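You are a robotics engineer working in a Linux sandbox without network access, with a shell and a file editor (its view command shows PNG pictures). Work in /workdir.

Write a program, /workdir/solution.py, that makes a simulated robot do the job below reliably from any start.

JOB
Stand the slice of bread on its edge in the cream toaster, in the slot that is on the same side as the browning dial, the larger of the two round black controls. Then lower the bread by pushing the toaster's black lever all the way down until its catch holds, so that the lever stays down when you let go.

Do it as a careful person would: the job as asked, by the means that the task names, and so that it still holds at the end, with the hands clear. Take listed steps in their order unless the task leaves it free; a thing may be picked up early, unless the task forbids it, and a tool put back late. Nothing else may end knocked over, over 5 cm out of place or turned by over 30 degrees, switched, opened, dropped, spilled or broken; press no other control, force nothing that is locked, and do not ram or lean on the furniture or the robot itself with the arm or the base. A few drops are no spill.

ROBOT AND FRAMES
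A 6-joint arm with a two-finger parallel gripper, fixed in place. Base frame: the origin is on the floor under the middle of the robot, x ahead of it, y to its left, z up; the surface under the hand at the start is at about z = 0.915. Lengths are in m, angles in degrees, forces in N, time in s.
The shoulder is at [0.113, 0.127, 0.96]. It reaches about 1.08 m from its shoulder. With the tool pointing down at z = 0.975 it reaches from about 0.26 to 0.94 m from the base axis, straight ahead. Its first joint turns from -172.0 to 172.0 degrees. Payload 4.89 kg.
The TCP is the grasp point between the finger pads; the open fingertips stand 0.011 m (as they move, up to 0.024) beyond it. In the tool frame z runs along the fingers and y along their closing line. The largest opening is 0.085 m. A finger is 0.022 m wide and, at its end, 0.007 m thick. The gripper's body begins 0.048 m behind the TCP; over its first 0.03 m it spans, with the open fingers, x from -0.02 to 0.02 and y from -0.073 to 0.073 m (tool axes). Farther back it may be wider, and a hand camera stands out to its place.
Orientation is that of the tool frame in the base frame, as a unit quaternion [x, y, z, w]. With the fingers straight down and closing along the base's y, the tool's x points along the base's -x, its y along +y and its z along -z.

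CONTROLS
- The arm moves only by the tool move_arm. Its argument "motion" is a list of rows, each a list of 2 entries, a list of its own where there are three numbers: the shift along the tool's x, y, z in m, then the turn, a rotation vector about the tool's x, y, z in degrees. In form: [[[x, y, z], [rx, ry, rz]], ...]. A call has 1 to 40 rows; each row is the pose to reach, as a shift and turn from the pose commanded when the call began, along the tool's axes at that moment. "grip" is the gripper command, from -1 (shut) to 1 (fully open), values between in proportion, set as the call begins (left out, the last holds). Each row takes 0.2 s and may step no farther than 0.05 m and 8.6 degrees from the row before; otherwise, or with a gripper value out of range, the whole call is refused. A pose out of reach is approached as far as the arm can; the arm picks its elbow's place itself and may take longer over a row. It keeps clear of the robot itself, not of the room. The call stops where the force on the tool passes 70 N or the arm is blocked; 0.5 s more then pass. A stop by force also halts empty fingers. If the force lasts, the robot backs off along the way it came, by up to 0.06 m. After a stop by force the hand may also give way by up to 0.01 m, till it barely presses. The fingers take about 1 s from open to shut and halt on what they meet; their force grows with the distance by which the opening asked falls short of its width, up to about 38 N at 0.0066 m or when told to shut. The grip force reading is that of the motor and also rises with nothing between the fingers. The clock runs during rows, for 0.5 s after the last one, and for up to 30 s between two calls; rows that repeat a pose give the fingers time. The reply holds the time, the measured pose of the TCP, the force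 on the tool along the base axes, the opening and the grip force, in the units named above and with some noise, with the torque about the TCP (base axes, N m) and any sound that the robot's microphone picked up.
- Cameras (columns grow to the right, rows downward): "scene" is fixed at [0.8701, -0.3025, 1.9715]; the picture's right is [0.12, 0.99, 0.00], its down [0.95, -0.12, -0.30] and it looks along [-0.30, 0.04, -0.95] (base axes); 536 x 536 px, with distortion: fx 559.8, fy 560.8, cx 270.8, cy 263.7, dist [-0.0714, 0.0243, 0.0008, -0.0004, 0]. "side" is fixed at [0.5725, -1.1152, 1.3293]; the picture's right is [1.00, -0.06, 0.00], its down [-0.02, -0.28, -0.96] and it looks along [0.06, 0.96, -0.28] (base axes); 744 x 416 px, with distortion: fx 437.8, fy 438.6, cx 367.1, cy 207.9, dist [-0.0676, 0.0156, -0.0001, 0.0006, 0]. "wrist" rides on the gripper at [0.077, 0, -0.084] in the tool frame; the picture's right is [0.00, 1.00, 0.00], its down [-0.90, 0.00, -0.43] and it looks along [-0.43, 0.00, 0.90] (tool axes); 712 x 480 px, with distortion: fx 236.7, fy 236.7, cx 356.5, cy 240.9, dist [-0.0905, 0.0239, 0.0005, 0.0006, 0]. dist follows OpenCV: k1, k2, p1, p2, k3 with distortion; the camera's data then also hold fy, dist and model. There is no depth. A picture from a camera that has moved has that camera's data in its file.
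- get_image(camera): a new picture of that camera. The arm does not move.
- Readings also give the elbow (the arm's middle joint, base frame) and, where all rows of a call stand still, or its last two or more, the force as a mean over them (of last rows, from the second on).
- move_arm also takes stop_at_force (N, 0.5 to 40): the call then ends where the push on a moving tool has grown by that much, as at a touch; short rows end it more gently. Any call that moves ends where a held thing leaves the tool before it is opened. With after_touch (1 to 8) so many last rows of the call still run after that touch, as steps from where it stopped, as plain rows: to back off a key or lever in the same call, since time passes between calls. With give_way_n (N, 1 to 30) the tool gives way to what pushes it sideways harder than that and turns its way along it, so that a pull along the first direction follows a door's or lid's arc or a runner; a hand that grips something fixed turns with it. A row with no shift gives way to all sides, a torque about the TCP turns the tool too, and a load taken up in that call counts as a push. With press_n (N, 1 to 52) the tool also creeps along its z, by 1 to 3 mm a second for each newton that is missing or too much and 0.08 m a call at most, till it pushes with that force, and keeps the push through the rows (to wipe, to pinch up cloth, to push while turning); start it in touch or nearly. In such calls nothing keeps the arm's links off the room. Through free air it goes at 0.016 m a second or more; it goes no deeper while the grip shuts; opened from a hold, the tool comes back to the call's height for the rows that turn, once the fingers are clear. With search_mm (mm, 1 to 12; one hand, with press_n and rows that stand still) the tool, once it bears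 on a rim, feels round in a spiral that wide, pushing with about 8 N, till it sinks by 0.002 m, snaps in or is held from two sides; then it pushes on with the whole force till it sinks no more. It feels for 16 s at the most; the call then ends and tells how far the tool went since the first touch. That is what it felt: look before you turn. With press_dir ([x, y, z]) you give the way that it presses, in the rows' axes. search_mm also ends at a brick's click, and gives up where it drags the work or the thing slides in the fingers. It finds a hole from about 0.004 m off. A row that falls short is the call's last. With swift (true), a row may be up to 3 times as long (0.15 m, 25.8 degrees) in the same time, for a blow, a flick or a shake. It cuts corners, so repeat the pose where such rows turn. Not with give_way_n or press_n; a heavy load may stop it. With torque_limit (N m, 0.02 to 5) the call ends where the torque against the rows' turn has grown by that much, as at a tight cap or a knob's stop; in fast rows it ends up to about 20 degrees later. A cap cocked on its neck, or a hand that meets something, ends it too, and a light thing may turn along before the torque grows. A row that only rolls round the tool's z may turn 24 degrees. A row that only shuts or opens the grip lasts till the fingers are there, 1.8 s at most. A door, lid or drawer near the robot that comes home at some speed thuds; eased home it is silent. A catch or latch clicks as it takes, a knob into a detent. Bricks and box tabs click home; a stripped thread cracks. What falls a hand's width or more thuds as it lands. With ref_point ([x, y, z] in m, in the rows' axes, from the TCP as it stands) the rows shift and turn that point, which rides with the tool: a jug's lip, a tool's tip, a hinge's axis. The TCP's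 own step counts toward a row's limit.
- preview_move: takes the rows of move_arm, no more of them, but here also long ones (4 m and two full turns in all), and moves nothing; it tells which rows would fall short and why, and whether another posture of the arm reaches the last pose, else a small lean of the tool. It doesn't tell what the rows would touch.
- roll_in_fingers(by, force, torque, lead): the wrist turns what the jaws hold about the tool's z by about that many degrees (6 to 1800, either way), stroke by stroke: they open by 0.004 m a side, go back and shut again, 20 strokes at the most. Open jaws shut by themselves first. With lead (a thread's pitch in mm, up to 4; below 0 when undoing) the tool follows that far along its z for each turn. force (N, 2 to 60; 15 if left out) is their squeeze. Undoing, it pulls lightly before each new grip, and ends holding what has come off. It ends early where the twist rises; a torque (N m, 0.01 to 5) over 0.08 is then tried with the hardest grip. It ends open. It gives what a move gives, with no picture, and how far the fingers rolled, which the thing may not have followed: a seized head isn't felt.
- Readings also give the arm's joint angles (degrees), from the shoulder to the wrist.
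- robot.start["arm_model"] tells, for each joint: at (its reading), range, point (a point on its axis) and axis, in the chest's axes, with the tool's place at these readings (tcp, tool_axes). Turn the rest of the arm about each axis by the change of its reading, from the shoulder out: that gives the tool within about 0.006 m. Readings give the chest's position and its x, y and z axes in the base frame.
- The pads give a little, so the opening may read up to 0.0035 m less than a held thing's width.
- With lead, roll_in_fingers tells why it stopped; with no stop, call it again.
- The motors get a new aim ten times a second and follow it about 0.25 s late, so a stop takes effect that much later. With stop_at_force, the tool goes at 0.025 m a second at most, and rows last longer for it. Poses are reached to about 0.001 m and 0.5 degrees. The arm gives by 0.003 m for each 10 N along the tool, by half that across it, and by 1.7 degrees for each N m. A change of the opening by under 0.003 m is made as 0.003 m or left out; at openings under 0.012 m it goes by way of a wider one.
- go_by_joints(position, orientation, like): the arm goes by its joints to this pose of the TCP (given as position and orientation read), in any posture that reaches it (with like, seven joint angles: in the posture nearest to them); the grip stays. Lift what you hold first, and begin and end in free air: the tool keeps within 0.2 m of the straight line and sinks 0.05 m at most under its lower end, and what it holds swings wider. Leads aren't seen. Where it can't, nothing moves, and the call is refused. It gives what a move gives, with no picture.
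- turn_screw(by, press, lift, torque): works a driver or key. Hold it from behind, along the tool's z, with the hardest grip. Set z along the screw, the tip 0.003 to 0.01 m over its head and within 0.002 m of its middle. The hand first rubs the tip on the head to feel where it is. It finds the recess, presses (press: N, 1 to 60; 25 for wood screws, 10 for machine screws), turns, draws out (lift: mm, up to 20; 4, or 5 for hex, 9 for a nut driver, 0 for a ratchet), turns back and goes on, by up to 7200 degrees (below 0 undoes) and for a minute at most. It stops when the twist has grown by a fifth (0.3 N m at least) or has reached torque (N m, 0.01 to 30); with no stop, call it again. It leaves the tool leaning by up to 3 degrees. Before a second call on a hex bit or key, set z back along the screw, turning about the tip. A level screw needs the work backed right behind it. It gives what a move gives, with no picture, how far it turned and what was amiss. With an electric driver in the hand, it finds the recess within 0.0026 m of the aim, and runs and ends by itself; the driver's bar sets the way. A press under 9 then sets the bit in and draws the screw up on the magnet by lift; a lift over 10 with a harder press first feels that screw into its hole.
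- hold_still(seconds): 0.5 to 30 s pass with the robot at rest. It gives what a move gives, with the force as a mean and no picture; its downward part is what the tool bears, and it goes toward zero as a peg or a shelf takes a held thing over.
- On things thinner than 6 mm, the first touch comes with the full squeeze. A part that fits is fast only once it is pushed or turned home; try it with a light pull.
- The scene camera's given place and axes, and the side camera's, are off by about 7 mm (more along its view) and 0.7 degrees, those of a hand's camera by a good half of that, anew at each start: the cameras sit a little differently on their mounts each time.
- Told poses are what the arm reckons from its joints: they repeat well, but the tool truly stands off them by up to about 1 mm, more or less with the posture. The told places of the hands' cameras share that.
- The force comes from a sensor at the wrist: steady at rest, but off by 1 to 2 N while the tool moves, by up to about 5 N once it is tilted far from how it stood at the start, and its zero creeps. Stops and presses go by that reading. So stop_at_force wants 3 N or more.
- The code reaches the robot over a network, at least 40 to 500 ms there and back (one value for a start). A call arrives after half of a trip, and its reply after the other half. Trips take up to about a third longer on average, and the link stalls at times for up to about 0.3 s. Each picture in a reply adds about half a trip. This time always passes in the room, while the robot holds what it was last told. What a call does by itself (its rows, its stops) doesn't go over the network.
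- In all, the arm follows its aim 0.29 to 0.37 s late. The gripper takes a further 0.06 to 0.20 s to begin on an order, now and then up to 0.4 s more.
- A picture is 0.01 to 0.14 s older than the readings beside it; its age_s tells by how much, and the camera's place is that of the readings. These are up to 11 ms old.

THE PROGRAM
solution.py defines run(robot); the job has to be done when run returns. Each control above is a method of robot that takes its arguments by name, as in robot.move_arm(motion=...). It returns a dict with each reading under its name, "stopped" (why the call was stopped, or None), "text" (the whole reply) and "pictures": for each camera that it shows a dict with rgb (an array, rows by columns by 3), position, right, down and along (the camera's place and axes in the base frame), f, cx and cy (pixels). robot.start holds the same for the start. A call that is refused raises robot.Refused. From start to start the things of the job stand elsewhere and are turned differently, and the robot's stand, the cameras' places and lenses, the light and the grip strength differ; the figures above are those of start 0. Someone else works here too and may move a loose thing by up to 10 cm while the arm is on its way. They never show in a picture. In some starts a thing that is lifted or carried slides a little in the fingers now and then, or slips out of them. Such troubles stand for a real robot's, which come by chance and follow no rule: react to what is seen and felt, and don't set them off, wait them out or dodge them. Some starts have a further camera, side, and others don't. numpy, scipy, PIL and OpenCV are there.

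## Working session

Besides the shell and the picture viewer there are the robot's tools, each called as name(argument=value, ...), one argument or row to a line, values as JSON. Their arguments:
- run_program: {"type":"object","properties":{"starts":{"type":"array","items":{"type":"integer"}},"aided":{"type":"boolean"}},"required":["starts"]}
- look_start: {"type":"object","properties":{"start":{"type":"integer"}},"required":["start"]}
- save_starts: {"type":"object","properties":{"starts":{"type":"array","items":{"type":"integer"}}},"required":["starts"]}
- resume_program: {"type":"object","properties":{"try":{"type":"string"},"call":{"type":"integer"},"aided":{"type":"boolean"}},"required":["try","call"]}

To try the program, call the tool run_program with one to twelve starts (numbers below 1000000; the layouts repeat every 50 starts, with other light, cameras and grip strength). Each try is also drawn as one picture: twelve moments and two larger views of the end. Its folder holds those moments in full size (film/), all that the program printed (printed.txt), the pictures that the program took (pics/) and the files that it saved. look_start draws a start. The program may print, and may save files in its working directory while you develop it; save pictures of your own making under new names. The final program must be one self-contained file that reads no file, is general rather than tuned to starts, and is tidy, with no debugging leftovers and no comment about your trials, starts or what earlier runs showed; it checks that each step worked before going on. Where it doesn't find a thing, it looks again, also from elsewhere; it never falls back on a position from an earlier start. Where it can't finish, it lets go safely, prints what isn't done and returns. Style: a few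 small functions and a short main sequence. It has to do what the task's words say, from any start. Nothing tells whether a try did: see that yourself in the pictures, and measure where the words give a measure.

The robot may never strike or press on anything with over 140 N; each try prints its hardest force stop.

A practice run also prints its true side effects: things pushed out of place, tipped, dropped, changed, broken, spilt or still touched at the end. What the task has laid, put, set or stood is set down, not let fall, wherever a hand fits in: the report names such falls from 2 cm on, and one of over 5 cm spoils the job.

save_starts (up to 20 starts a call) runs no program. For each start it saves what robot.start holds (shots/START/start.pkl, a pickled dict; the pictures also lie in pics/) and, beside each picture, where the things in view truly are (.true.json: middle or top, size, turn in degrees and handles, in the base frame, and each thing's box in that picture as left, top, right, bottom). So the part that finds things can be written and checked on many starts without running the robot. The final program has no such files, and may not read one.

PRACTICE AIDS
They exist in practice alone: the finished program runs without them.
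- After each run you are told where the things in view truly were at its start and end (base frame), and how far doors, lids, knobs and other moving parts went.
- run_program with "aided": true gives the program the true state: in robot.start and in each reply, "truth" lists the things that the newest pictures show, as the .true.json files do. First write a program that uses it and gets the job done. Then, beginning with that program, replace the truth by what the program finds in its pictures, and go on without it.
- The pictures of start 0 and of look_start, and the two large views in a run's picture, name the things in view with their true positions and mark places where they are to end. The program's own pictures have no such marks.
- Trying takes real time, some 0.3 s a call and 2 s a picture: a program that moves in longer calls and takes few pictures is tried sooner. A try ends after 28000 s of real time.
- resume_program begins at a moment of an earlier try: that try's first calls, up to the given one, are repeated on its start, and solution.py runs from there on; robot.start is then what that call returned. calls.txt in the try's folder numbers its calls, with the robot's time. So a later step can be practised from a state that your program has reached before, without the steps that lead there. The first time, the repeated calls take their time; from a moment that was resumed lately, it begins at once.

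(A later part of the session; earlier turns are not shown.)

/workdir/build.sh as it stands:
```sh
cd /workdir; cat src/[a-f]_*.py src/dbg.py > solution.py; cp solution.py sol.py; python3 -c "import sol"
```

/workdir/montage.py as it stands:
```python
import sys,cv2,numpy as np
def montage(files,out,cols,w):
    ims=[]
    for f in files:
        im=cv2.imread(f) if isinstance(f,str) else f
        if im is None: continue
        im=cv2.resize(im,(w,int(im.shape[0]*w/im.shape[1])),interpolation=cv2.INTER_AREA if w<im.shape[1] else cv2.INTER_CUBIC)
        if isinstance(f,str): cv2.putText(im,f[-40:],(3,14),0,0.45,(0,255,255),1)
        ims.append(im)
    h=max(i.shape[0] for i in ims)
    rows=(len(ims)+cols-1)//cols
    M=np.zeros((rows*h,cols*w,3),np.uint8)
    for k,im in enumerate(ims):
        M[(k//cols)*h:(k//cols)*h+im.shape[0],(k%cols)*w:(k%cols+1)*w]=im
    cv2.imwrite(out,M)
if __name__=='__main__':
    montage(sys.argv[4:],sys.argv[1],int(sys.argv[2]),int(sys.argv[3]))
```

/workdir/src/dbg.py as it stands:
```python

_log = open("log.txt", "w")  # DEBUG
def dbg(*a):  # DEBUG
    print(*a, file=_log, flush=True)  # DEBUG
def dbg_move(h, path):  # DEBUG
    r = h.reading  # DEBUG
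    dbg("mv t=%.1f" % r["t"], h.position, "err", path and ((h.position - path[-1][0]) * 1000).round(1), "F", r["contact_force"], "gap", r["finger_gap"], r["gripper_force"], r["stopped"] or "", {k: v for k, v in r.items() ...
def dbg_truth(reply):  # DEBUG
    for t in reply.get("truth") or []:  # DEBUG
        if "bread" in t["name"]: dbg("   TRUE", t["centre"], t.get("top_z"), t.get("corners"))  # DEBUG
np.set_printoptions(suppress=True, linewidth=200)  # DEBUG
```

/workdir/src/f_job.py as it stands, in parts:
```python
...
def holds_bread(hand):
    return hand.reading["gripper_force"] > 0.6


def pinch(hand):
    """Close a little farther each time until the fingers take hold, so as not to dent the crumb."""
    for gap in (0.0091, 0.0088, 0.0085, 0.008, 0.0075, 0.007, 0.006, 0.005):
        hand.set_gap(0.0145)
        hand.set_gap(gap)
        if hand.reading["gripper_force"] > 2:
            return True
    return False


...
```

run_program(
  starts=[2,7,16],
  aided=true,
)

```text
start 2: the program ran to its end; ended at 135 s after 67 calls; force stops 0; side effects: none; picture: runs/019_start2/film.png
truly, at the start (base frame, m): slice of bread middle [0.569, -0.422, 0.922]; right toaster slot top [0.867, -0.288, 1.035], turned 0.0 degrees; toaster lever middle [0.836, -0.26, 1.041], slid to -0.0 (shut 0.0, open 0.076)
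truly, at the end (base frame, m): slice of bread middle [0.865, -0.284, 1.014]; toaster lever middle [0.836, -0.26, 0.966], slid to 0.0754 (shut 0.0, open 0.076); toaster browning dial middle [0.726, -0.29, 0.953], turned to 100.0 degrees (shut 0.0, open 250.0); toaster cancel button middle [0.73, -0.23, 0.953], slid to -0.0 (shut 0.0, open 0.002); kitchen scale tare button middle [0.726, -0.123, 0.934], slid to -0.0 (shut 0.0, open 0.002); toaster middle [0.867, -0.26, 1.01], turned -90.0 degrees; kitchen scale middle [0.81, -0.065, 0.924], turned -88.0 degrees; left top drawer middle [0.703, -0.021, 0.79], slid to 0.0 (shut 0.0, open 0.48); kettle switch middle [0.763, 0.127, 0.953], turned to 0.0 degrees (shut 0.0, open 14.0)
truly, parts that move: toaster lever slides from 0 (shut) to 76 (open) mm: -0 at the start, -0 to 75.7 on the way, 75.4 at the end; toaster cancel button slides from 0 (shut) to 2 (open) mm: -0 at the start, -0 to -0 on the way, -0 at the end; toaster browning dial turns from 0 (shut) to 250 (open) degrees: 100 at the start, 100 to 100 on the way, 100 at the end; kitchen scale tare button slides from 0 (shut) to 2 (open) mm: -0 at the start, -0 to -0 on the way, -0 at the end; dial turns from 0 (shut) to 355 (open) degrees: 0 at the start, 0 to 0 on the way, 0 at the end; left top drawer slides from 0 (shut) to 480 (open) mm: 0 at the start, 0 to 0 on the way, 0 at the end; kettle switch turns from 0 (shut) to 14 (open) degrees: 0 at the start, 0 to 0 on the way, 0 at the end; dishwasher door turns from 0 (shut) to 89 (open) degrees: -0 at the start, -0 to -0 on the way, -0 at the end

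start 7: the program ran to its end; ended at 116 s after 69 calls; force stops 0; side effects: none; picture: runs/019_start7/film.png
truly, at the start (base frame, m): slice of bread middle [0.51, -0.461, 0.922]; right toaster slot top [0.817, -0.338, 1.035], turned 0.0 degrees; toaster lever middle [0.786, -0.31, 1.041], slid to -0.0 (shut 0.0, open 0.076)
truly, at the end (base frame, m): slice of bread middle [0.813, -0.333, 1.009]; toaster lever middle [0.786, -0.31, 0.966], slid to 0.0754 (shut 0.0, open 0.076); toaster browning dial middle [0.677, -0.34, 0.953], turned to 100.0 degrees (shut 0.0, open 250.0); toaster cancel button middle [0.68, -0.28, 0.953], slid to -0.0 (shut 0.0, open 0.002); kitchen scale tare button middle [0.676, -0.173, 0.934], slid to -0.0 (shut 0.0, open 0.002); toaster middle [0.817, -0.31, 1.01], turned -90.0 degrees; kitchen scale middle [0.76, -0.115, 0.924], turned -88.0 degrees; left top drawer middle [0.653, -0.071, 0.79], slid to 0.0 (shut 0.0, open 0.48); kettle switch middle [0.713, 0.078, 0.953], turned to 0.0 degrees (shut 0.0, open 14.0)
truly, parts that move: toaster lever slides from 0 (shut) to 76 (open) mm: -0 at the start, -0 to 75.7 on the way, 75.4 at the end; toaster browning dial turns from 0 (shut) to 250 (open) degrees: 100 at the start, 100 to 100 on the way, 100 at the end; toaster cancel button slides from 0 (shut) to 2 (open) mm: -0 at the start, -0 to -0 on the way, -0 at the end; kitchen scale tare button slides from 0 (shut) to 2 (open) mm: -0 at the start, -0 to -0 on the way, -0 at the end; dial turns from 0 (shut) to 355 (open) degrees: 0 at the start, 0 to 0 on the way, 0 at the end; left top drawer slides from 0 (shut) to 480 (open) mm: 0 at the start, 0 to 0 on the way, 0 at the end; kettle switch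 turns from 0 (shut) to 14 (open) degrees: 0 at the start, 0 to 0 on the way, 0 at the end

start 16: the program ran to its end; ended at 140 s after 81 calls; force stops 0; side effects: none; picture: runs/019_start16/film.png
truly, at the start (base frame, m): slice of bread middle [0.807, -0.588, 0.922]; right toaster slot top [0.917, -0.338, 1.035], turned 0.0 degrees; toaster lever middle [0.886, -0.31, 1.041], slid to -0.0 (shut 0.0, open 0.076)
truly, at the end (base frame, m): slice of bread middle [0.911, -0.333, 1.009]; toaster lever middle [0.886, -0.31, 0.966], slid to 0.0754 (shut 0.0, open 0.076); toaster browning dial middle [0.777, -0.34, 0.953], turned to 100.0 degrees (shut 0.0, open 250.0); toaster cancel button middle [0.78, -0.28, 0.953], slid to -0.0 (shut 0.0, open 0.002); kitchen scale tare button middle [0.776, -0.173, 0.934], slid to -0.0 (shut 0.0, open 0.002); toaster middle [0.917, -0.31, 1.01], turned -90.0 degrees; kitchen scale middle [0.86, -0.115, 0.924], turned -88.0 degrees; left top drawer middle [0.753, -0.071, 0.79], slid to 0.0 (shut 0.0, open 0.48); kettle switch middle [0.813, 0.078, 0.953], turned to 0.0 degrees (shut 0.0, open 14.0)
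truly, parts that move: toaster lever slides from 0 (shut) to 76 (open) mm: -0 at the start, -0 to 75.7 on the way, 75.4 at the end; toaster cancel button slides from 0 (shut) to 2 (open) mm: -0 at the start, -0 to -0 on the way, -0 at the end; toaster browning dial turns from 0 (shut) to 250 (open) degrees: 100 at the start, 100 to 100 on the way, 100 at the end; kitchen scale tare button slides from 0 (shut) to 2 (open) mm: -0 at the start, -0 to -0 on the way, -0 at the end; dial turns from 0 (shut) to 355 (open) degrees: 0 at the start, 0 to 0 on the way, 0 at the end; kettle lid turns from 0 (shut) to 82 (open) degrees: -0 at the start, -0 to -0 on the way, -0 at the end; left top drawer slides from 0 (shut) to 480 (open) mm: 0 at the start, 0 to 0 on the way, 0 at the end; kettle switch turns from 0 (shut) to 14 (open) degrees: 0 at the start, 0 to 0 on the way, 0 at the end
```

```bash
cd /workdir && ls runs/019_start2; for s in 2 7 16; do echo == $s; grep -v PREVIEW runs/019_start$s/log.txt | sed -n '/gap 0.014/,$p' | cut -c1-210; done; ls runs/019_start2/pics | grep png | tr '\n' ' '
```

```text
calls.txt
film
film.png
log.txt
pics
printed.txt
solution.py
== 2
mv t=79.1 [ 0.4008 -0.588   0.9205] err None F [-7.5, -2.0, 6.3] gap 0.0145 0.0  
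mv t=80.6 [ 0.4007 -0.588   0.9205] err None F [-7.1, -2.3, 6.3] gap 0.0092 2.0  
mv t=82.1 [ 0.4007 -0.588   0.9205] err None F [-7.2, -2.0, 6.2] gap 0.014 0.1  
mv t=83.8 [ 0.4007 -0.588   0.9205] err None F [-7.2, -2.0, 6.4] gap 0.0088 2.3  
mv t=88.7 [ 0.5291 -0.5873  1.0569] err [-0.4  0.1  0.6] F [-1.9, 0.5, -0.6] gap 0.0088 1.3  
   TRUE [0.528, -0.595, 1.001] 1.062 [[0.534, -0.649, 1.038], [0.533, -0.541, 1.039], [0.522, -0.541, 1.032], [0.523, -0.649, 1.039]]
mv t=93.0 [ 0.5996 -0.2901  1.0567] err [ 1.4 -0.2 -0.2] F [-2.9, -1.7, 3.5] gap 0.0088 1.1  
   TRUE [0.607, -0.291, 1.0] 1.061 [[0.662, -0.294, 1.038], [0.662, -0.283, 1.038], [0.553, -0.288, 1.038], [0.554, -0.299, 1.031]]
mv t=96.3 [ 0.5994 -0.2895  1.2416] err [1.2 0.4 0. ] F [-3.1, -1.4, 3.4] gap 0.0088 1.4  
   TRUE [0.606, -0.29, 1.185] 1.246 [[0.662, -0.293, 1.222], [0.661, -0.282, 1.222], [0.553, -0.287, 1.224], [0.554, -0.298, 1.216]]
mv t=100.0 [ 0.8581 -0.2875  1.2427] err [-0.1  1.2  1.1] F [-3.4, -1.6, 4.0] gap 0.0088 1.6  
   TRUE [0.866, -0.288, 1.187] 1.247 [[0.921, -0.291, 1.224], [0.92, -0.28, 1.224], [0.812, -0.285, 1.224], [0.813, -0.297, 1.217]]
mv t=102.2 [ 0.8581 -0.2888  1.2211] err [-0.1 -0.1 -0.5] F [-3.6, -2.4, 3.4] gap 0.0088 1.7  
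   TRUE [0.866, -0.29, 1.165] 1.226 [[0.921, -0.293, 1.202], [0.92, -0.282, 1.202], [0.812, -0.286, 1.204], [0.813, -0.298, 1.196]]
mv t=105.1 [ 0.8583 -0.2891  1.1966] err [ 0.1 -0.4  0. ] F [-3.3, -1.9, 4.2] gap 0.0088 1.2  
   TRUE [0.866, -0.29, 1.141] 1.202 [[0.921, -0.293, 1.178], [0.92, -0.282, 1.178], [0.812, -0.286, 1.179], [0.813, -0.298, 1.172]]
mv t=109.2 [ 0.8583 -0.2882  1.1453] err [0.1 0.5 0.7] F [-2.8, -1.9, 3.9] gap 0.0088 1.6  
   TRUE [0.866, -0.289, 1.091] 1.15 [[0.921, -0.292, 1.128], [0.92, -0.281, 1.128], [0.811, -0.286, 1.129], [0.812, -0.297, 1.121]]
mv t=111.7 [ 0.8583 -0.2883  1.1453] err None F [-3.1, -1.9, 4.2] gap 0.0348 0.2  
mv t=113.4 [ 0.8579 -0.2885  1.2162] err [-0.3  0.2 -0.4] F [-3.2, -1.7, 3.5] gap 0.0348 0.1  
mv t=115.1 [ 0.8256 -0.2875  1.2167] err [-0.2  0.3 -0.1] F [-1.6, -1.3, 2.8] gap 0.0848 0.0  
   TRUE [0.865, -0.288, 1.09] 1.147 [[0.92, -0.29, 1.12], [0.919, -0.278, 1.127], [0.811, -0.283, 1.127], [0.811, -0.294, 1.12]]
mv t=118.2 [ 0.5985 -0.291   1.2171] err [ 0.3 -1.1  0.5] F [-4.0, -1.4, 3.9] gap 0.0848 0.0  
mv t=120.2 [ 0.6251 -0.2605  1.0667] err [-0.5  0.2 -0.1] F [-3.6, -2.4, 4.5] gap 0.0848 0.0  
   TRUE [0.865, -0.288, 1.09] 1.147 [[0.92, -0.29, 1.12], [0.919, -0.278, 1.127], [0.811, -0.283, 1.127], [0.811, -0.294, 1.12]]
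CONTROLS [(array([ 0.73 , -0.23 ,  0.953]), array([0.015, 0.013])), (array([ 0.731, -0.29 ,  0.952]), array([0.029, 0.024])), (array([ 0.731, -0.259,  1.049]), array([0.091, 0.037]))]
HANDLE namespace(handle=array([ 0.71163024, -0.26003681,  1.07153786]), dial_side=-1)
mv t=123.2 [ 0.7027 -0.2605  1.1187] err [-0.7 -0.4 -0.4] F [-1.9, -0.6, 1.6] gap 0.0 35.4  
mv t=129.4 [ 0.7041 -0.2606  1.0258] err [ 0.7 -0.5 17.7] F [-0.7, -1.0, 3.2] gap 0.0 32.7 stopped in row 27: the force on the tool changed by as much as was asked; the commanded pose now lies on the row's line
mv t=130.9 [ 0.7041 -0.2605  1.0369] err [ 0.   0.1 -0.9] F [-1.4, -0.3, 1.3] gap 0.0 34.6  
mv t=132.4 [ 0.6641 -0.2607  1.0372] err [-0.  -0.   0.3] F [-1.1, -1.4, 2.1] gap 0.0 34.4  
mv t=134.5 [ 0.6259 -0.2608  1.0678] err [ 0.3 -0.1  1. ] F [-3.4, -2.4, 4.3] gap 0.0853 0.0  
   TRUE [0.865, -0.284, 1.014] 1.071 [[0.919, -0.286, 1.045], [0.919, -0.274, 1.051], [0.811, -0.275, 1.051], [0.816, -0.293, 0.975]]
CONTROLS [(array([ 0.73 , -0.23 ,  0.953]), array([0.015, 0.014])), (array([ 0.731, -0.29 ,  0.952]), array([0.029, 0.024])), (array([ 0.731, -0.26 ,  1.013]), array([0.093, 0.038]))]
HANDLE namespace(handle=array([ 0.7116292 , -0.25980314,  0.99265658]), dial_side=-1)
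== 7
mv t=65.2 [ 0.3506 -0.5922  0.9219] err None F [2.1, -0.6, -0.5] gap 0.0143 0.2  
mv t=66.4 [ 0.3506 -0.5922  0.9219] err None F [2.1, -0.6, -0.6] gap 0.0093 1.5  
mv t=67.7 [ 0.3506 -0.5922  0.9219] err None F [2.1, -0.5, -0.4] gap 0.0143 0.1  
mv t=69.1 [ 0.3506 -0.5922  0.9219] err None F [2.3, -0.5, -0.6] gap 0.0093 1.4  
mv t=70.3 [ 0.3505 -0.5922  0.9219] err None F [2.4, -0.5, -0.6] gap 0.0143 0.0  
mv t=71.7 [ 0.3505 -0.5922  0.9219] err None F [2.2, -0.5, -0.8] gap 0.0047 4.7  
mv t=76.3 [ 0.4794 -0.5919  1.0544] err [-0.2  1.  -0.8] F [0.5, 0.9, -0.5] gap 0.0037 3.6  
   TRUE [0.477, -0.598, 1.0] 1.055 [[0.482, -0.656, 0.999], [0.483, -0.542, 1.035], [0.47, -0.543, 0.971], [0.471, -0.655, 0.991]]
mv t=80.1 [ 0.5507 -0.3372  1.0561] err [-0.2  0.6  1.7] F [1.1, -1.5, -0.2] gap 0.0037 3.6  
   TRUE [0.557, -0.34, 1.001] 1.056 [[0.615, -0.342, 0.992], [0.614, -0.33, 1.009], [0.501, -0.336, 1.036], [0.502, -0.351, 0.964]]
mv t=83.0 [ 0.5517 -0.3394  1.2393] err [ 0.8 -1.6 -1.1] F [0.9, -1.3, -0.8] gap 0.0037 3.8  
   TRUE [0.558, -0.341, 1.184] 1.239 [[0.615, -0.343, 1.183], [0.615, -0.331, 1.192], [0.502, -0.337, 1.22], [0.502, -0.351, 1.148]]
mv t=86.3 [ 0.8114 -0.3376  1.2409] err [0.5 0.7 0.5] F [1.1, -1.0, -0.4] gap 0.0037 3.8  
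   TRUE [0.817, -0.338, 1.186] 1.241 [[0.875, -0.341, 1.185], [0.874, -0.329, 1.185], [0.761, -0.335, 1.221], [0.762, -0.348, 1.149]]
mv t=87.8 [ 0.8104 -0.3387  1.221 ] err [-0.5 -0.4  0.6] F [1.2, -1.3, -0.2] gap 0.0037 3.5  
   TRUE [0.817, -0.339, 1.166] 1.221 [[0.874, -0.341, 1.164], [0.873, -0.329, 1.165], [0.76, -0.336, 1.201], [0.762, -0.349, 1.137]]
mv t=90.5 [ 0.8109 -0.3385  1.1952] err [ 0.  -0.2 -0.2] F [1.3, -1.1, -0.3] gap 0.0037 3.3  
   TRUE [0.817, -0.339, 1.14] 1.195 [[0.874, -0.342, 1.139], [0.874, -0.33, 1.139], [0.761, -0.336, 1.175], [0.762, -0.35, 1.103]]
mv t=94.0 [ 0.8107 -0.3386  1.143 ] err [-0.2 -0.3 -0.4] F [0.6, -0.8, 0.2] gap 0.0037 3.5  
   TRUE [0.817, -0.34, 1.089] 1.144 [[0.875, -0.342, 1.088], [0.874, -0.33, 1.088], [0.761, -0.336, 1.124], [0.762, -0.35, 1.051]]
mv t=95.7 [ 0.8107 -0.3385  1.1431] err None F [1.0, -0.6, 0.4] gap 0.0347 0.1  
mv t=97.1 [ 0.8111 -0.3385  1.2153] err [ 0.2 -0.2 -0.1] F [0.7, -1.4, -0.2] gap 0.0347 0.0  
mv t=98.6 [ 0.7781 -0.3386  1.2165] err [-0.1  0.1 -0.2] F [0.9, -0.7, 0.1] gap 0.0849 0.0  
   TRUE [0.813, -0.332, 1.085] 1.141 [[0.872, -0.34, 1.064], [0.869, -0.323, 1.105], [0.755, -0.321, 1.114], [0.761, -0.348, 1.047]]
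mv t=101.1 [ 0.5509 -0.3367  1.216 ] err [0.  1.1 0.6] F [1.0, -0.9, 0.3] gap 0.0849 0.1  
mv t=103.0 [ 0.5778 -0.3102  1.0663] err [-0.4  0.  -0.4] F [1.4, -1.1, 0.1] gap 0.0849 0.0  
   TRUE [0.813, -0.332, 1.085] 1.141 [[0.872, -0.34, 1.064], [0.869, -0.323, 1.105], [0.755, -0.321, 1.114], [0.761, -0.348, 1.047]]
CONTROLS [(array([ 0.683, -0.28 ,  0.952]), array([0.016, 0.014])), (array([ 0.683, -0.341,  0.95 ]), array([0.029, 0.025])), (array([ 0.683, -0.31 ,  1.049]), array([0.093, 0.038]))]
HANDLE namespace(handle=array([ 0.66423976, -0.31114217,  1.07227307]), dial_side=-1)
mv t=105.5 [ 0.6562 -0.3114  1.1194] err [ 0.2 -0.3 -0.4] F [0.5, 0.0, -0.2] gap 0.0 13.0  
mv t=111.5 [ 0.6556 -0.311   1.0261] err [-0.4  0.1 17.3] F [-0.1, -0.6, 1.2] gap 0.0 12.0 stopped in row 27: the force on the tool changed by as much as was asked; the commanded pose now lies on the row's line
mv t=112.7 [ 0.6555 -0.311   1.0373] err [-0.1  0.  -0.8] F [0.6, -0.2, -0.1] gap 0.0 12.5  
mv t=114.1 [ 0.6155 -0.3109  1.038 ] err [-0.   0.   0.7] F [0.5, -0.5, 0.1] gap 0.0 12.5  
mv t=115.9 [ 0.5784 -0.3104  1.0669] err [ 0.2 -0.2  0.2] F [1.3, -1.1, -0.1] gap 0.0853 0.0  
   TRUE [0.813, -0.333, 1.009] 1.066 [[0.872, -0.339, 0.989], [0.871, -0.325, 1.013], [0.754, -0.324, 1.04], [0.76, -0.347, 0.971]]
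CONTROLS [(array([ 0.683, -0.28 ,  0.952]), array([0.015, 0.014])), (array([ 0.683, -0.341,  0.95 ]), array([0.029, 0.026])), (array([ 0.683, -0.311,  1.013]), array([0.095, 0.039]))]
HANDLE namespace(handle=array([ 0.66424014, -0.31096923,  0.99226545]), dial_side=-1)
== 16
mv t=83.2 [ 0.4519 -0.5791  0.9217] err None F [-2.2, -0.8, -0.6] gap 0.0144 0.0  
mv t=84.6 [ 0.4519 -0.5791  0.9217] err None F [-2.2, -0.8, 0.0] gap 0.0091 1.5  
mv t=86.0 [ 0.4519 -0.5791  0.9217] err None F [-2.0, -0.8, -0.2] gap 0.0152 0.0  
mv t=87.4 [ 0.4519 -0.5791  0.9217] err None F [-2.2, -0.9, -0.4] gap 0.0084 1.4  
mv t=88.8 [ 0.4519 -0.5791  0.9217] err None F [-2.1, -1.0, -0.1] gap 0.0144 0.1  
mv t=90.4 [ 0.4519 -0.5791  0.9217] err None F [-2.0, -0.8, -0.4] gap 0.0027 9.2  
mv t=95.2 [ 0.5781 -0.5792  1.0533] err [-0.7  0.1  0.1] F [-0.2, -0.9, -0.9] gap 0.0023 8.4  
   TRUE [0.578, -0.586, 1.0] 1.055 [[0.584, -0.643, 0.99], [0.583, -0.53, 0.964], [0.57, -0.531, 1.028], [0.572, -0.643, 1.007]]
mv t=99.3 [ 0.6483 -0.3375  1.0546] err [ 0.6 -0.8  1.3] F [0.4, 0.7, -0.1] gap 0.0023 8.4  
   TRUE [0.655, -0.337, 1.001] 1.056 [[0.712, -0.343, 1.016], [0.712, -0.33, 0.991], [0.599, -0.333, 0.965], [0.6, -0.346, 1.037]]
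mv t=102.4 [ 0.6467 -0.3369  1.2374] err [-1.  -0.2 -0.5] F [0.7, 1.0, -0.8] gap 0.0023 8.3  
   TRUE [0.653, -0.337, 1.184] 1.239 [[0.711, -0.342, 1.191], [0.71, -0.329, 1.174], [0.597, -0.332, 1.147], [0.598, -0.345, 1.212]]
mv t=106.0 [ 0.9077 -0.3369  1.2392] err [-0.   1.   1.3] F [0.6, 0.3, -0.8] gap 0.0023 7.7  
   TRUE [0.915, -0.338, 1.186] 1.241 [[0.972, -0.342, 1.184], [0.972, -0.331, 1.184], [0.859, -0.333, 1.222], [0.859, -0.346, 1.149]]
mv t=107.9 [ 0.9079 -0.3378  1.2174] err [ 0.2  0.1 -0.5] F [0.3, 0.2, -0.3] gap 0.0023 7.9  
   TRUE [0.915, -0.339, 1.164] 1.219 [[0.972, -0.343, 1.172], [0.972, -0.331, 1.163], [0.859, -0.335, 1.2], [0.86, -0.347, 1.136]]
mv t=110.6 [ 0.9075 -0.3381  1.1934] err [-0.2 -0.2  0.5] F [0.6, 0.4, 0.1] gap 0.0023 7.9  
   TRUE [0.914, -0.339, 1.14] 1.194 [[0.971, -0.344, 1.147], [0.972, -0.332, 1.138], [0.858, -0.334, 1.103], [0.859, -0.346, 1.103]]
mv t=114.5 [ 0.9077 -0.3383  1.1411] err [-0.  -0.4  0.2] F [0.4, 0.3, 0.1] gap 0.0023 7.5  
   TRUE [0.915, -0.339, 1.089] 1.143 [[0.972, -0.344, 1.096], [0.972, -0.331, 1.08], [0.859, -0.335, 1.124], [0.86, -0.347, 1.06]]
mv t=116.7 [ 0.9076 -0.3383  1.1411] err None F [0.4, 0.8, 1.0] gap 0.035 0.0  
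mv t=118.2 [ 0.9078 -0.3376  1.2122] err [ 0.1  0.3 -0.7] F [0.2, 0.0, -1.1] gap 0.035 0.0  
mv t=119.9 [ 0.876  -0.3382  1.2166] err [ 0.9 -0.2  0.4] F [0.6, 0.6, 0.0] gap 0.0851 0.0  
   TRUE [0.911, -0.332, 1.085] 1.141 [[0.97, -0.34, 1.064], [0.968, -0.324, 1.096], [0.853, -0.321, 1.115], [0.858, -0.345, 1.046]]
mv t=122.8 [ 0.647  -0.337   1.2126] err [-0.7 -0.3 -0.3] F [0.7, 0.3, 0.3] gap 0.0851 0.1  
mv t=124.8 [ 0.6751 -0.3091  1.0665] err [-0.2 -0.1  0.3] F [0.4, 0.1, 0.9] gap 0.0851 0.0  
   TRUE [0.911, -0.332, 1.085] 1.141 [[0.97, -0.34, 1.064], [0.968, -0.324, 1.096], [0.853, -0.321, 1.115], [0.858, -0.345, 1.046]]
CONTROLS [(array([ 0.78 , -0.28 ,  0.953]), array([0.015, 0.014])), (array([ 0.78, -0.34,  0.95]), array([0.029, 0.024])), (array([ 0.78 , -0.31 ,  1.047]), array([0.091, 0.037]))]
HANDLE namespace(handle=array([ 0.76125142, -0.31081537,  1.06921273]), dial_side=-1)
mv t=127.8 [ 0.7537 -0.3111  1.1158] err [ 0.7 -0.3 -1. ] F [0.5, -0.2, -0.5] gap 0.0 34.9  
mv t=133.9 [ 0.7524 -0.3104  1.0247] err [-0.6  0.4 18.9] F [0.1, 0.8, 1.2] gap 0.0 32.8 stopped in row 26: the force on the tool changed by as much as was asked; the commanded pose now lies on the row's line, 
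mv t=135.2 [ 0.7532 -0.3101  1.036 ] err [ 0.8  0.3 -0.7] F [0.0, 0.4, -0.9] gap 0.0 34.5  
mv t=136.9 [ 0.7132 -0.3107  1.0366] err [-0.  -0.8  0.6] F [0.0, 1.4, -0.2] gap 0.0 34.2  
mv t=138.9 [ 0.6752 -0.3088  1.0666] err [-0.1  0.2  0.4] F [0.8, 0.3, 0.1] gap 0.0851 0.1  
   TRUE [0.911, -0.333, 1.009] 1.066 [[0.969, -0.339, 0.988], [0.969, -0.326, 1.012], [0.853, -0.324, 1.04], [0.858, -0.344, 0.971]]
CONTROLS [(array([ 0.78 , -0.28 ,  0.953]), array([0.015, 0.013])), (array([ 0.78 , -0.339,  0.95 ]), array([0.029, 0.024])), (array([ 0.78 , -0.31 ,  1.011]), array([0.093, 0.038]))]
HANDLE namespace(handle=array([ 0.76125483, -0.31012729,  0.99129466]), dial_side=-1)
000_scene.png 000_side.png 000_wrist.png 001_scene.png 003_wrist.png 006_wrist.png 009_wrist.png 013_wrist.png 014_scene.png 016_wrist.png 017_scene.png 019_wrist.png 023_wrist.png 025_wrist.png 031_wrist.png 034_wrist.png 037_wrist.png 042_wrist.png 053_wrist.png 055_wrist.png 058_wrist.png 060_wrist.png 063_wrist.png 065_wrist.png 068_wrist.png 073_wrist.png 076_wrist.png 084_wrist.png 
```

View /workdir/runs/019_start2/film.png

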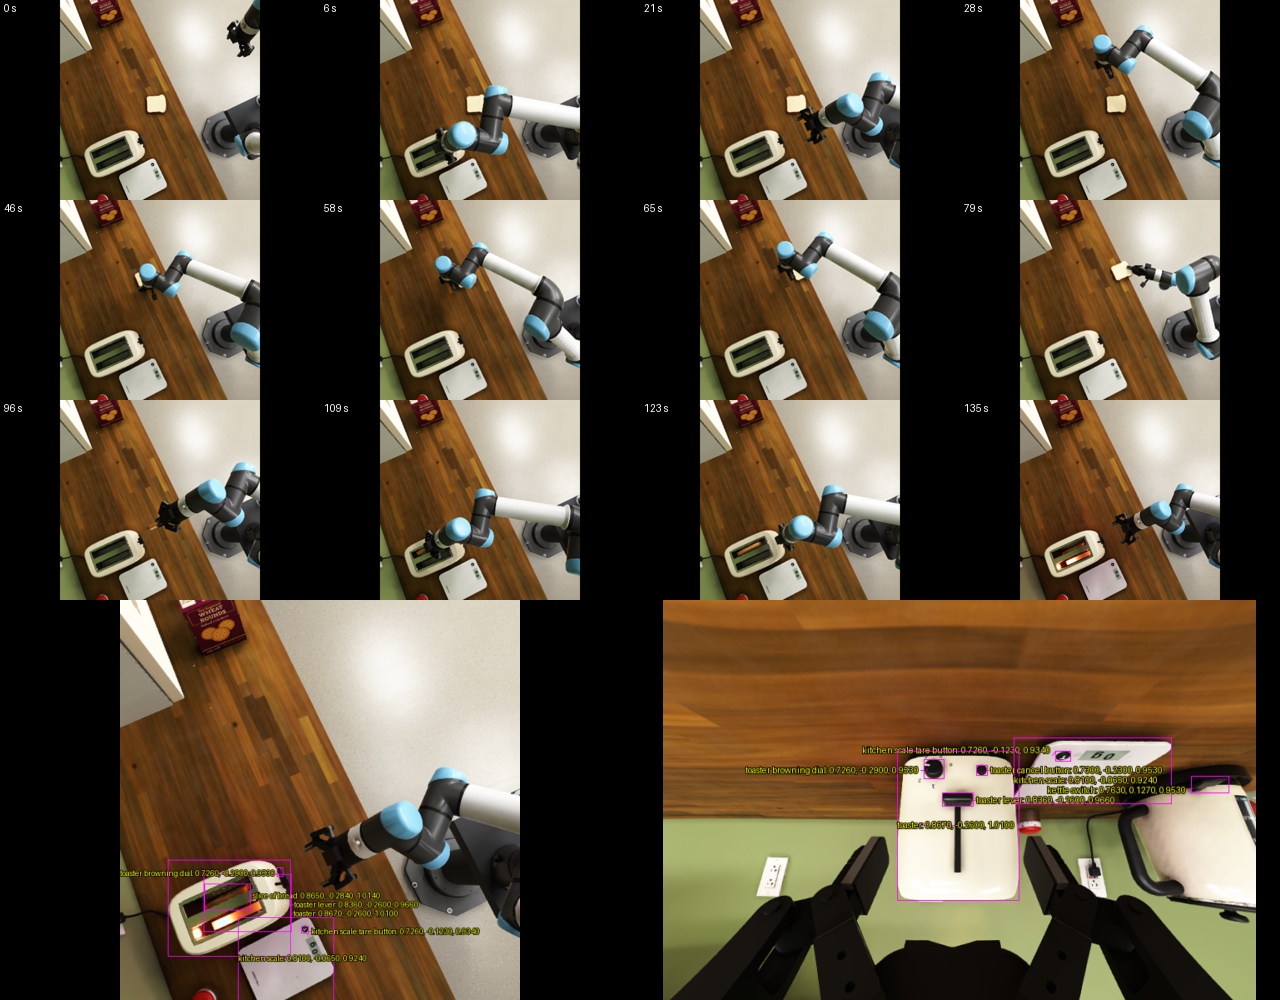

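```bash
cd /workdir && grep -v PREVIEW runs/019_start2/log.txt | sed '/gap 0.014/,$d' | grep -v TRUE | cut -c1-170; P=runs/019_start2/pics; python3 montage.py /tmp/m.png 2 712 $P/053_wrist.png $P/058_wrist.png $P/060_wrist.png $P/063_wrist.png $P/068_wrist.png $P/073_wrist.png
```

```text
mv t=5.2 [ 0.788  -0.2615  1.2016] err [ 0.4 -0.2 -0.4] F [-2.1, -0.9, 1.9] gap 0.0853 0.1  
mv t=9.6 [ 0.747  -0.2613  1.2268] err [-0.6 -0.5 -0.2] F [-0.8, -0.2, 1.4] gap 0.0853 0.0  
mv t=13.9 [ 0.7477 -0.2605  1.1978] err [0.1 0.3 0.8] F [-3.1, -1.7, 4.2] gap 0.0853 0.0  
mv t=20.6 [ 0.5979 -0.2587  1.1963] err [ 0.3  0.1 -0.7] F [-2.3, -1.9, 3.2] gap 0.0853 0.0  
FIT [ 0.8656 -0.2597  1.1068  0.2559  0.1829  0.1055  0.0028 -0.0004 -0.0002  0.0053 -0.0005 -0.0016] 4.4
mv t=22.9 [ 0.6256 -0.2604  1.0669] err [-0.   0.3  0.1] F [-4.2, -2.2, 4.6] gap 0.0853 0.1  
CONTROLS [(array([ 0.73 , -0.23 ,  0.953]), array([0.015, 0.013])), (array([ 0.731, -0.29 ,  0.952]), array([0.029, 0.024])), (array([ 0.731, -0.259,  1.049]), array([0.0
HANDLE namespace(handle=array([ 0.71162892, -0.25974168,  1.07184098]), dial_side=-1)
mv t=27.3 [ 0.5414 -0.6011  1.033 ] err [-0.2  0.1 -2. ] F [0.2, 0.3, 0.4] gap 0.0853 0.0  
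mv t=30.9 [ 0.6135 -0.4215  1.0669] err [ 0.6 -0.6  1.1] F [-0.2, -0.3, 0.0] gap 0.0853 0.1  
SEEN [ 0.5684 -0.4219  0.928 ] -21.3 [0.1095 0.1055]
mv t=37.2 [ 0.5967 -0.3472  0.9565] err [-0.3  1.   0.5] F [-0.5, 0.2, 0.4] gap 0.0605 0.0  
THERE 0 8604
mv t=40.1 [ 0.5971 -0.3489  0.9382] err [ 0.1 -0.7  0.2] F [0.3, -0.5, 0.3] gap 0.0605 0.1  
THERE 0 8486
mv t=46.4 [ 0.5622 -0.5178  0.9388] err [-0.4  0.4  0.8] F [0.1, -0.7, 0.1] gap 0.0605 0.0  
mv t=48.1 [ 0.5631 -0.5185  0.989 ] err [ 0.9 -0.7  0.2] F [0.0, 0.3, 0.1] gap 0.0605 0.1  
mv t=52.0 [ 0.6135 -0.5969  1.0635] err [-0.2  0.2 -1.2] F [0.4, -0.2, 0.1] gap 0.0853 0.2  
SEEN [ 0.5616 -0.5945  0.928 ] -0.6 [0.1099 0.1048]
mv t=55.4 [ 0.6458 -0.5955  0.956 ] err [ 0.4 -0.1 -0. ] F [-0.5, 0.1, 0.2] gap 0.0605 0.0  
THERE 0 40529
mv t=58.3 [ 0.6459 -0.5955  0.9386] err [ 0.5 -0.1  0.6] F [-0.1, 0.0, -0.1] gap 0.0605 0.0  
THERE 0 50159
mv t=63.2 [ 0.5352 -0.5945  0.9381] err [-0.3  0.1  0.1] F [-0.5, 0.0, 0.0] gap 0.0605 0.1  
mv t=64.9 [ 0.5351 -0.5947  0.9882] err [-0.1 -0.2  0.1] F [-0.3, -0.2, -0.4] gap 0.0605 0.0  
mv t=66.6 [ 0.5215 -0.5937  1.0582] err [-0.2  1.   0.2] F [-0.1, -0.1, -0.2] gap 0.0853 0.0  
SEEN [ 0.4538 -0.5953  0.928 ] -0.1 [0.1069 0.103 ]
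mv t=74.0 [ 0.3552 -0.5884  0.9219] err [-0.1 -0.1  0.4] F [-7.2, -2.1, 6.3] gap 0.0505 0.0  
mv t=77.2 [ 0.4008 -0.588   0.9204] err [ 0.5  0.1 -1.1] F [-7.1, -2.4, 6.2] gap 0.0505 0.0  
```

View /tmp/m.png

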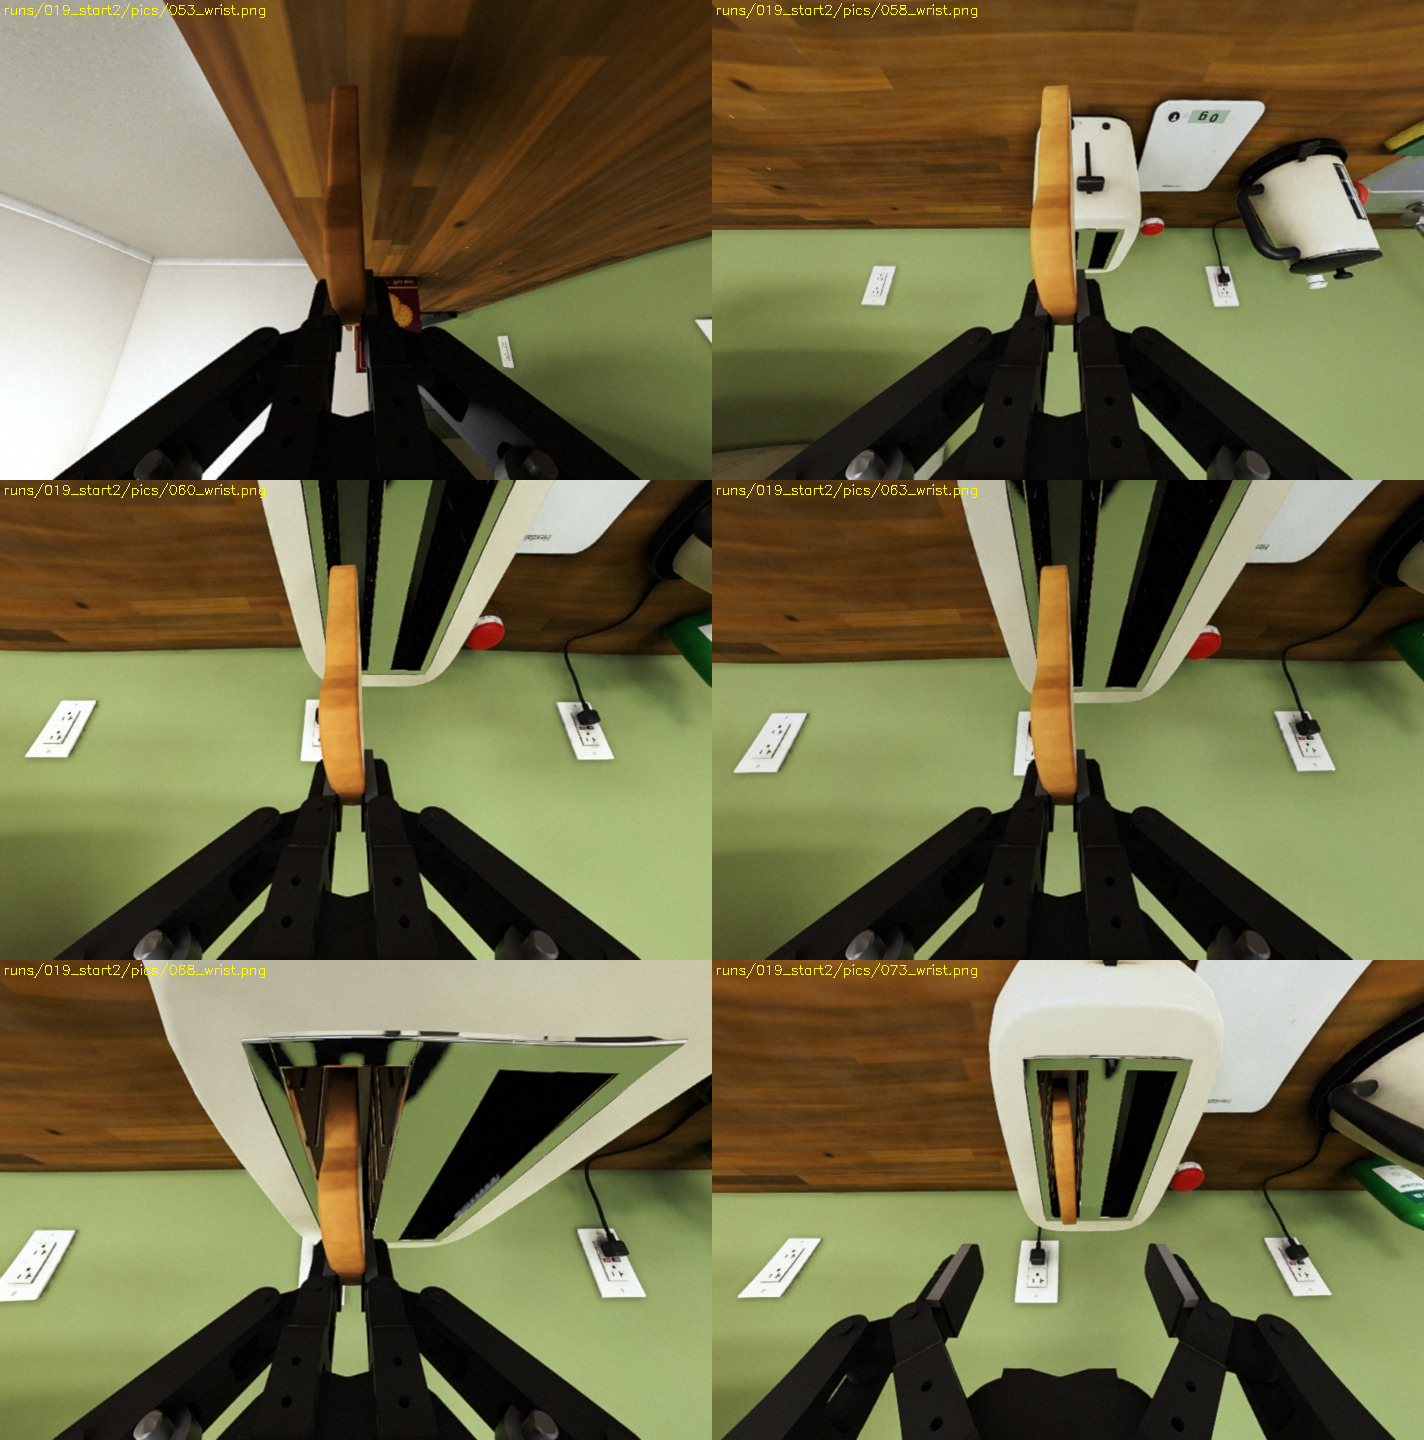

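```bash
cd /workdir && cat > ed.py <<'E'
def sub(f,a,b):
    s=open(f).read(); assert s.count(a)==1,(f,a,s.count(a)); open(f,'w').write(s.replace(a,b))
E
python3 - <<'E'
from ed import sub
sub('src/f_job.py','hand.reading["gripper_force"] > 2:','hand.reading["gripper_force"] > 1.2:')
sub('src/f_job.py','hand.reading["gripper_force"] > 0.6','hand.reading["gripper_force"] > 0.35')
E
sh build.sh
```

```text
(no output)
```

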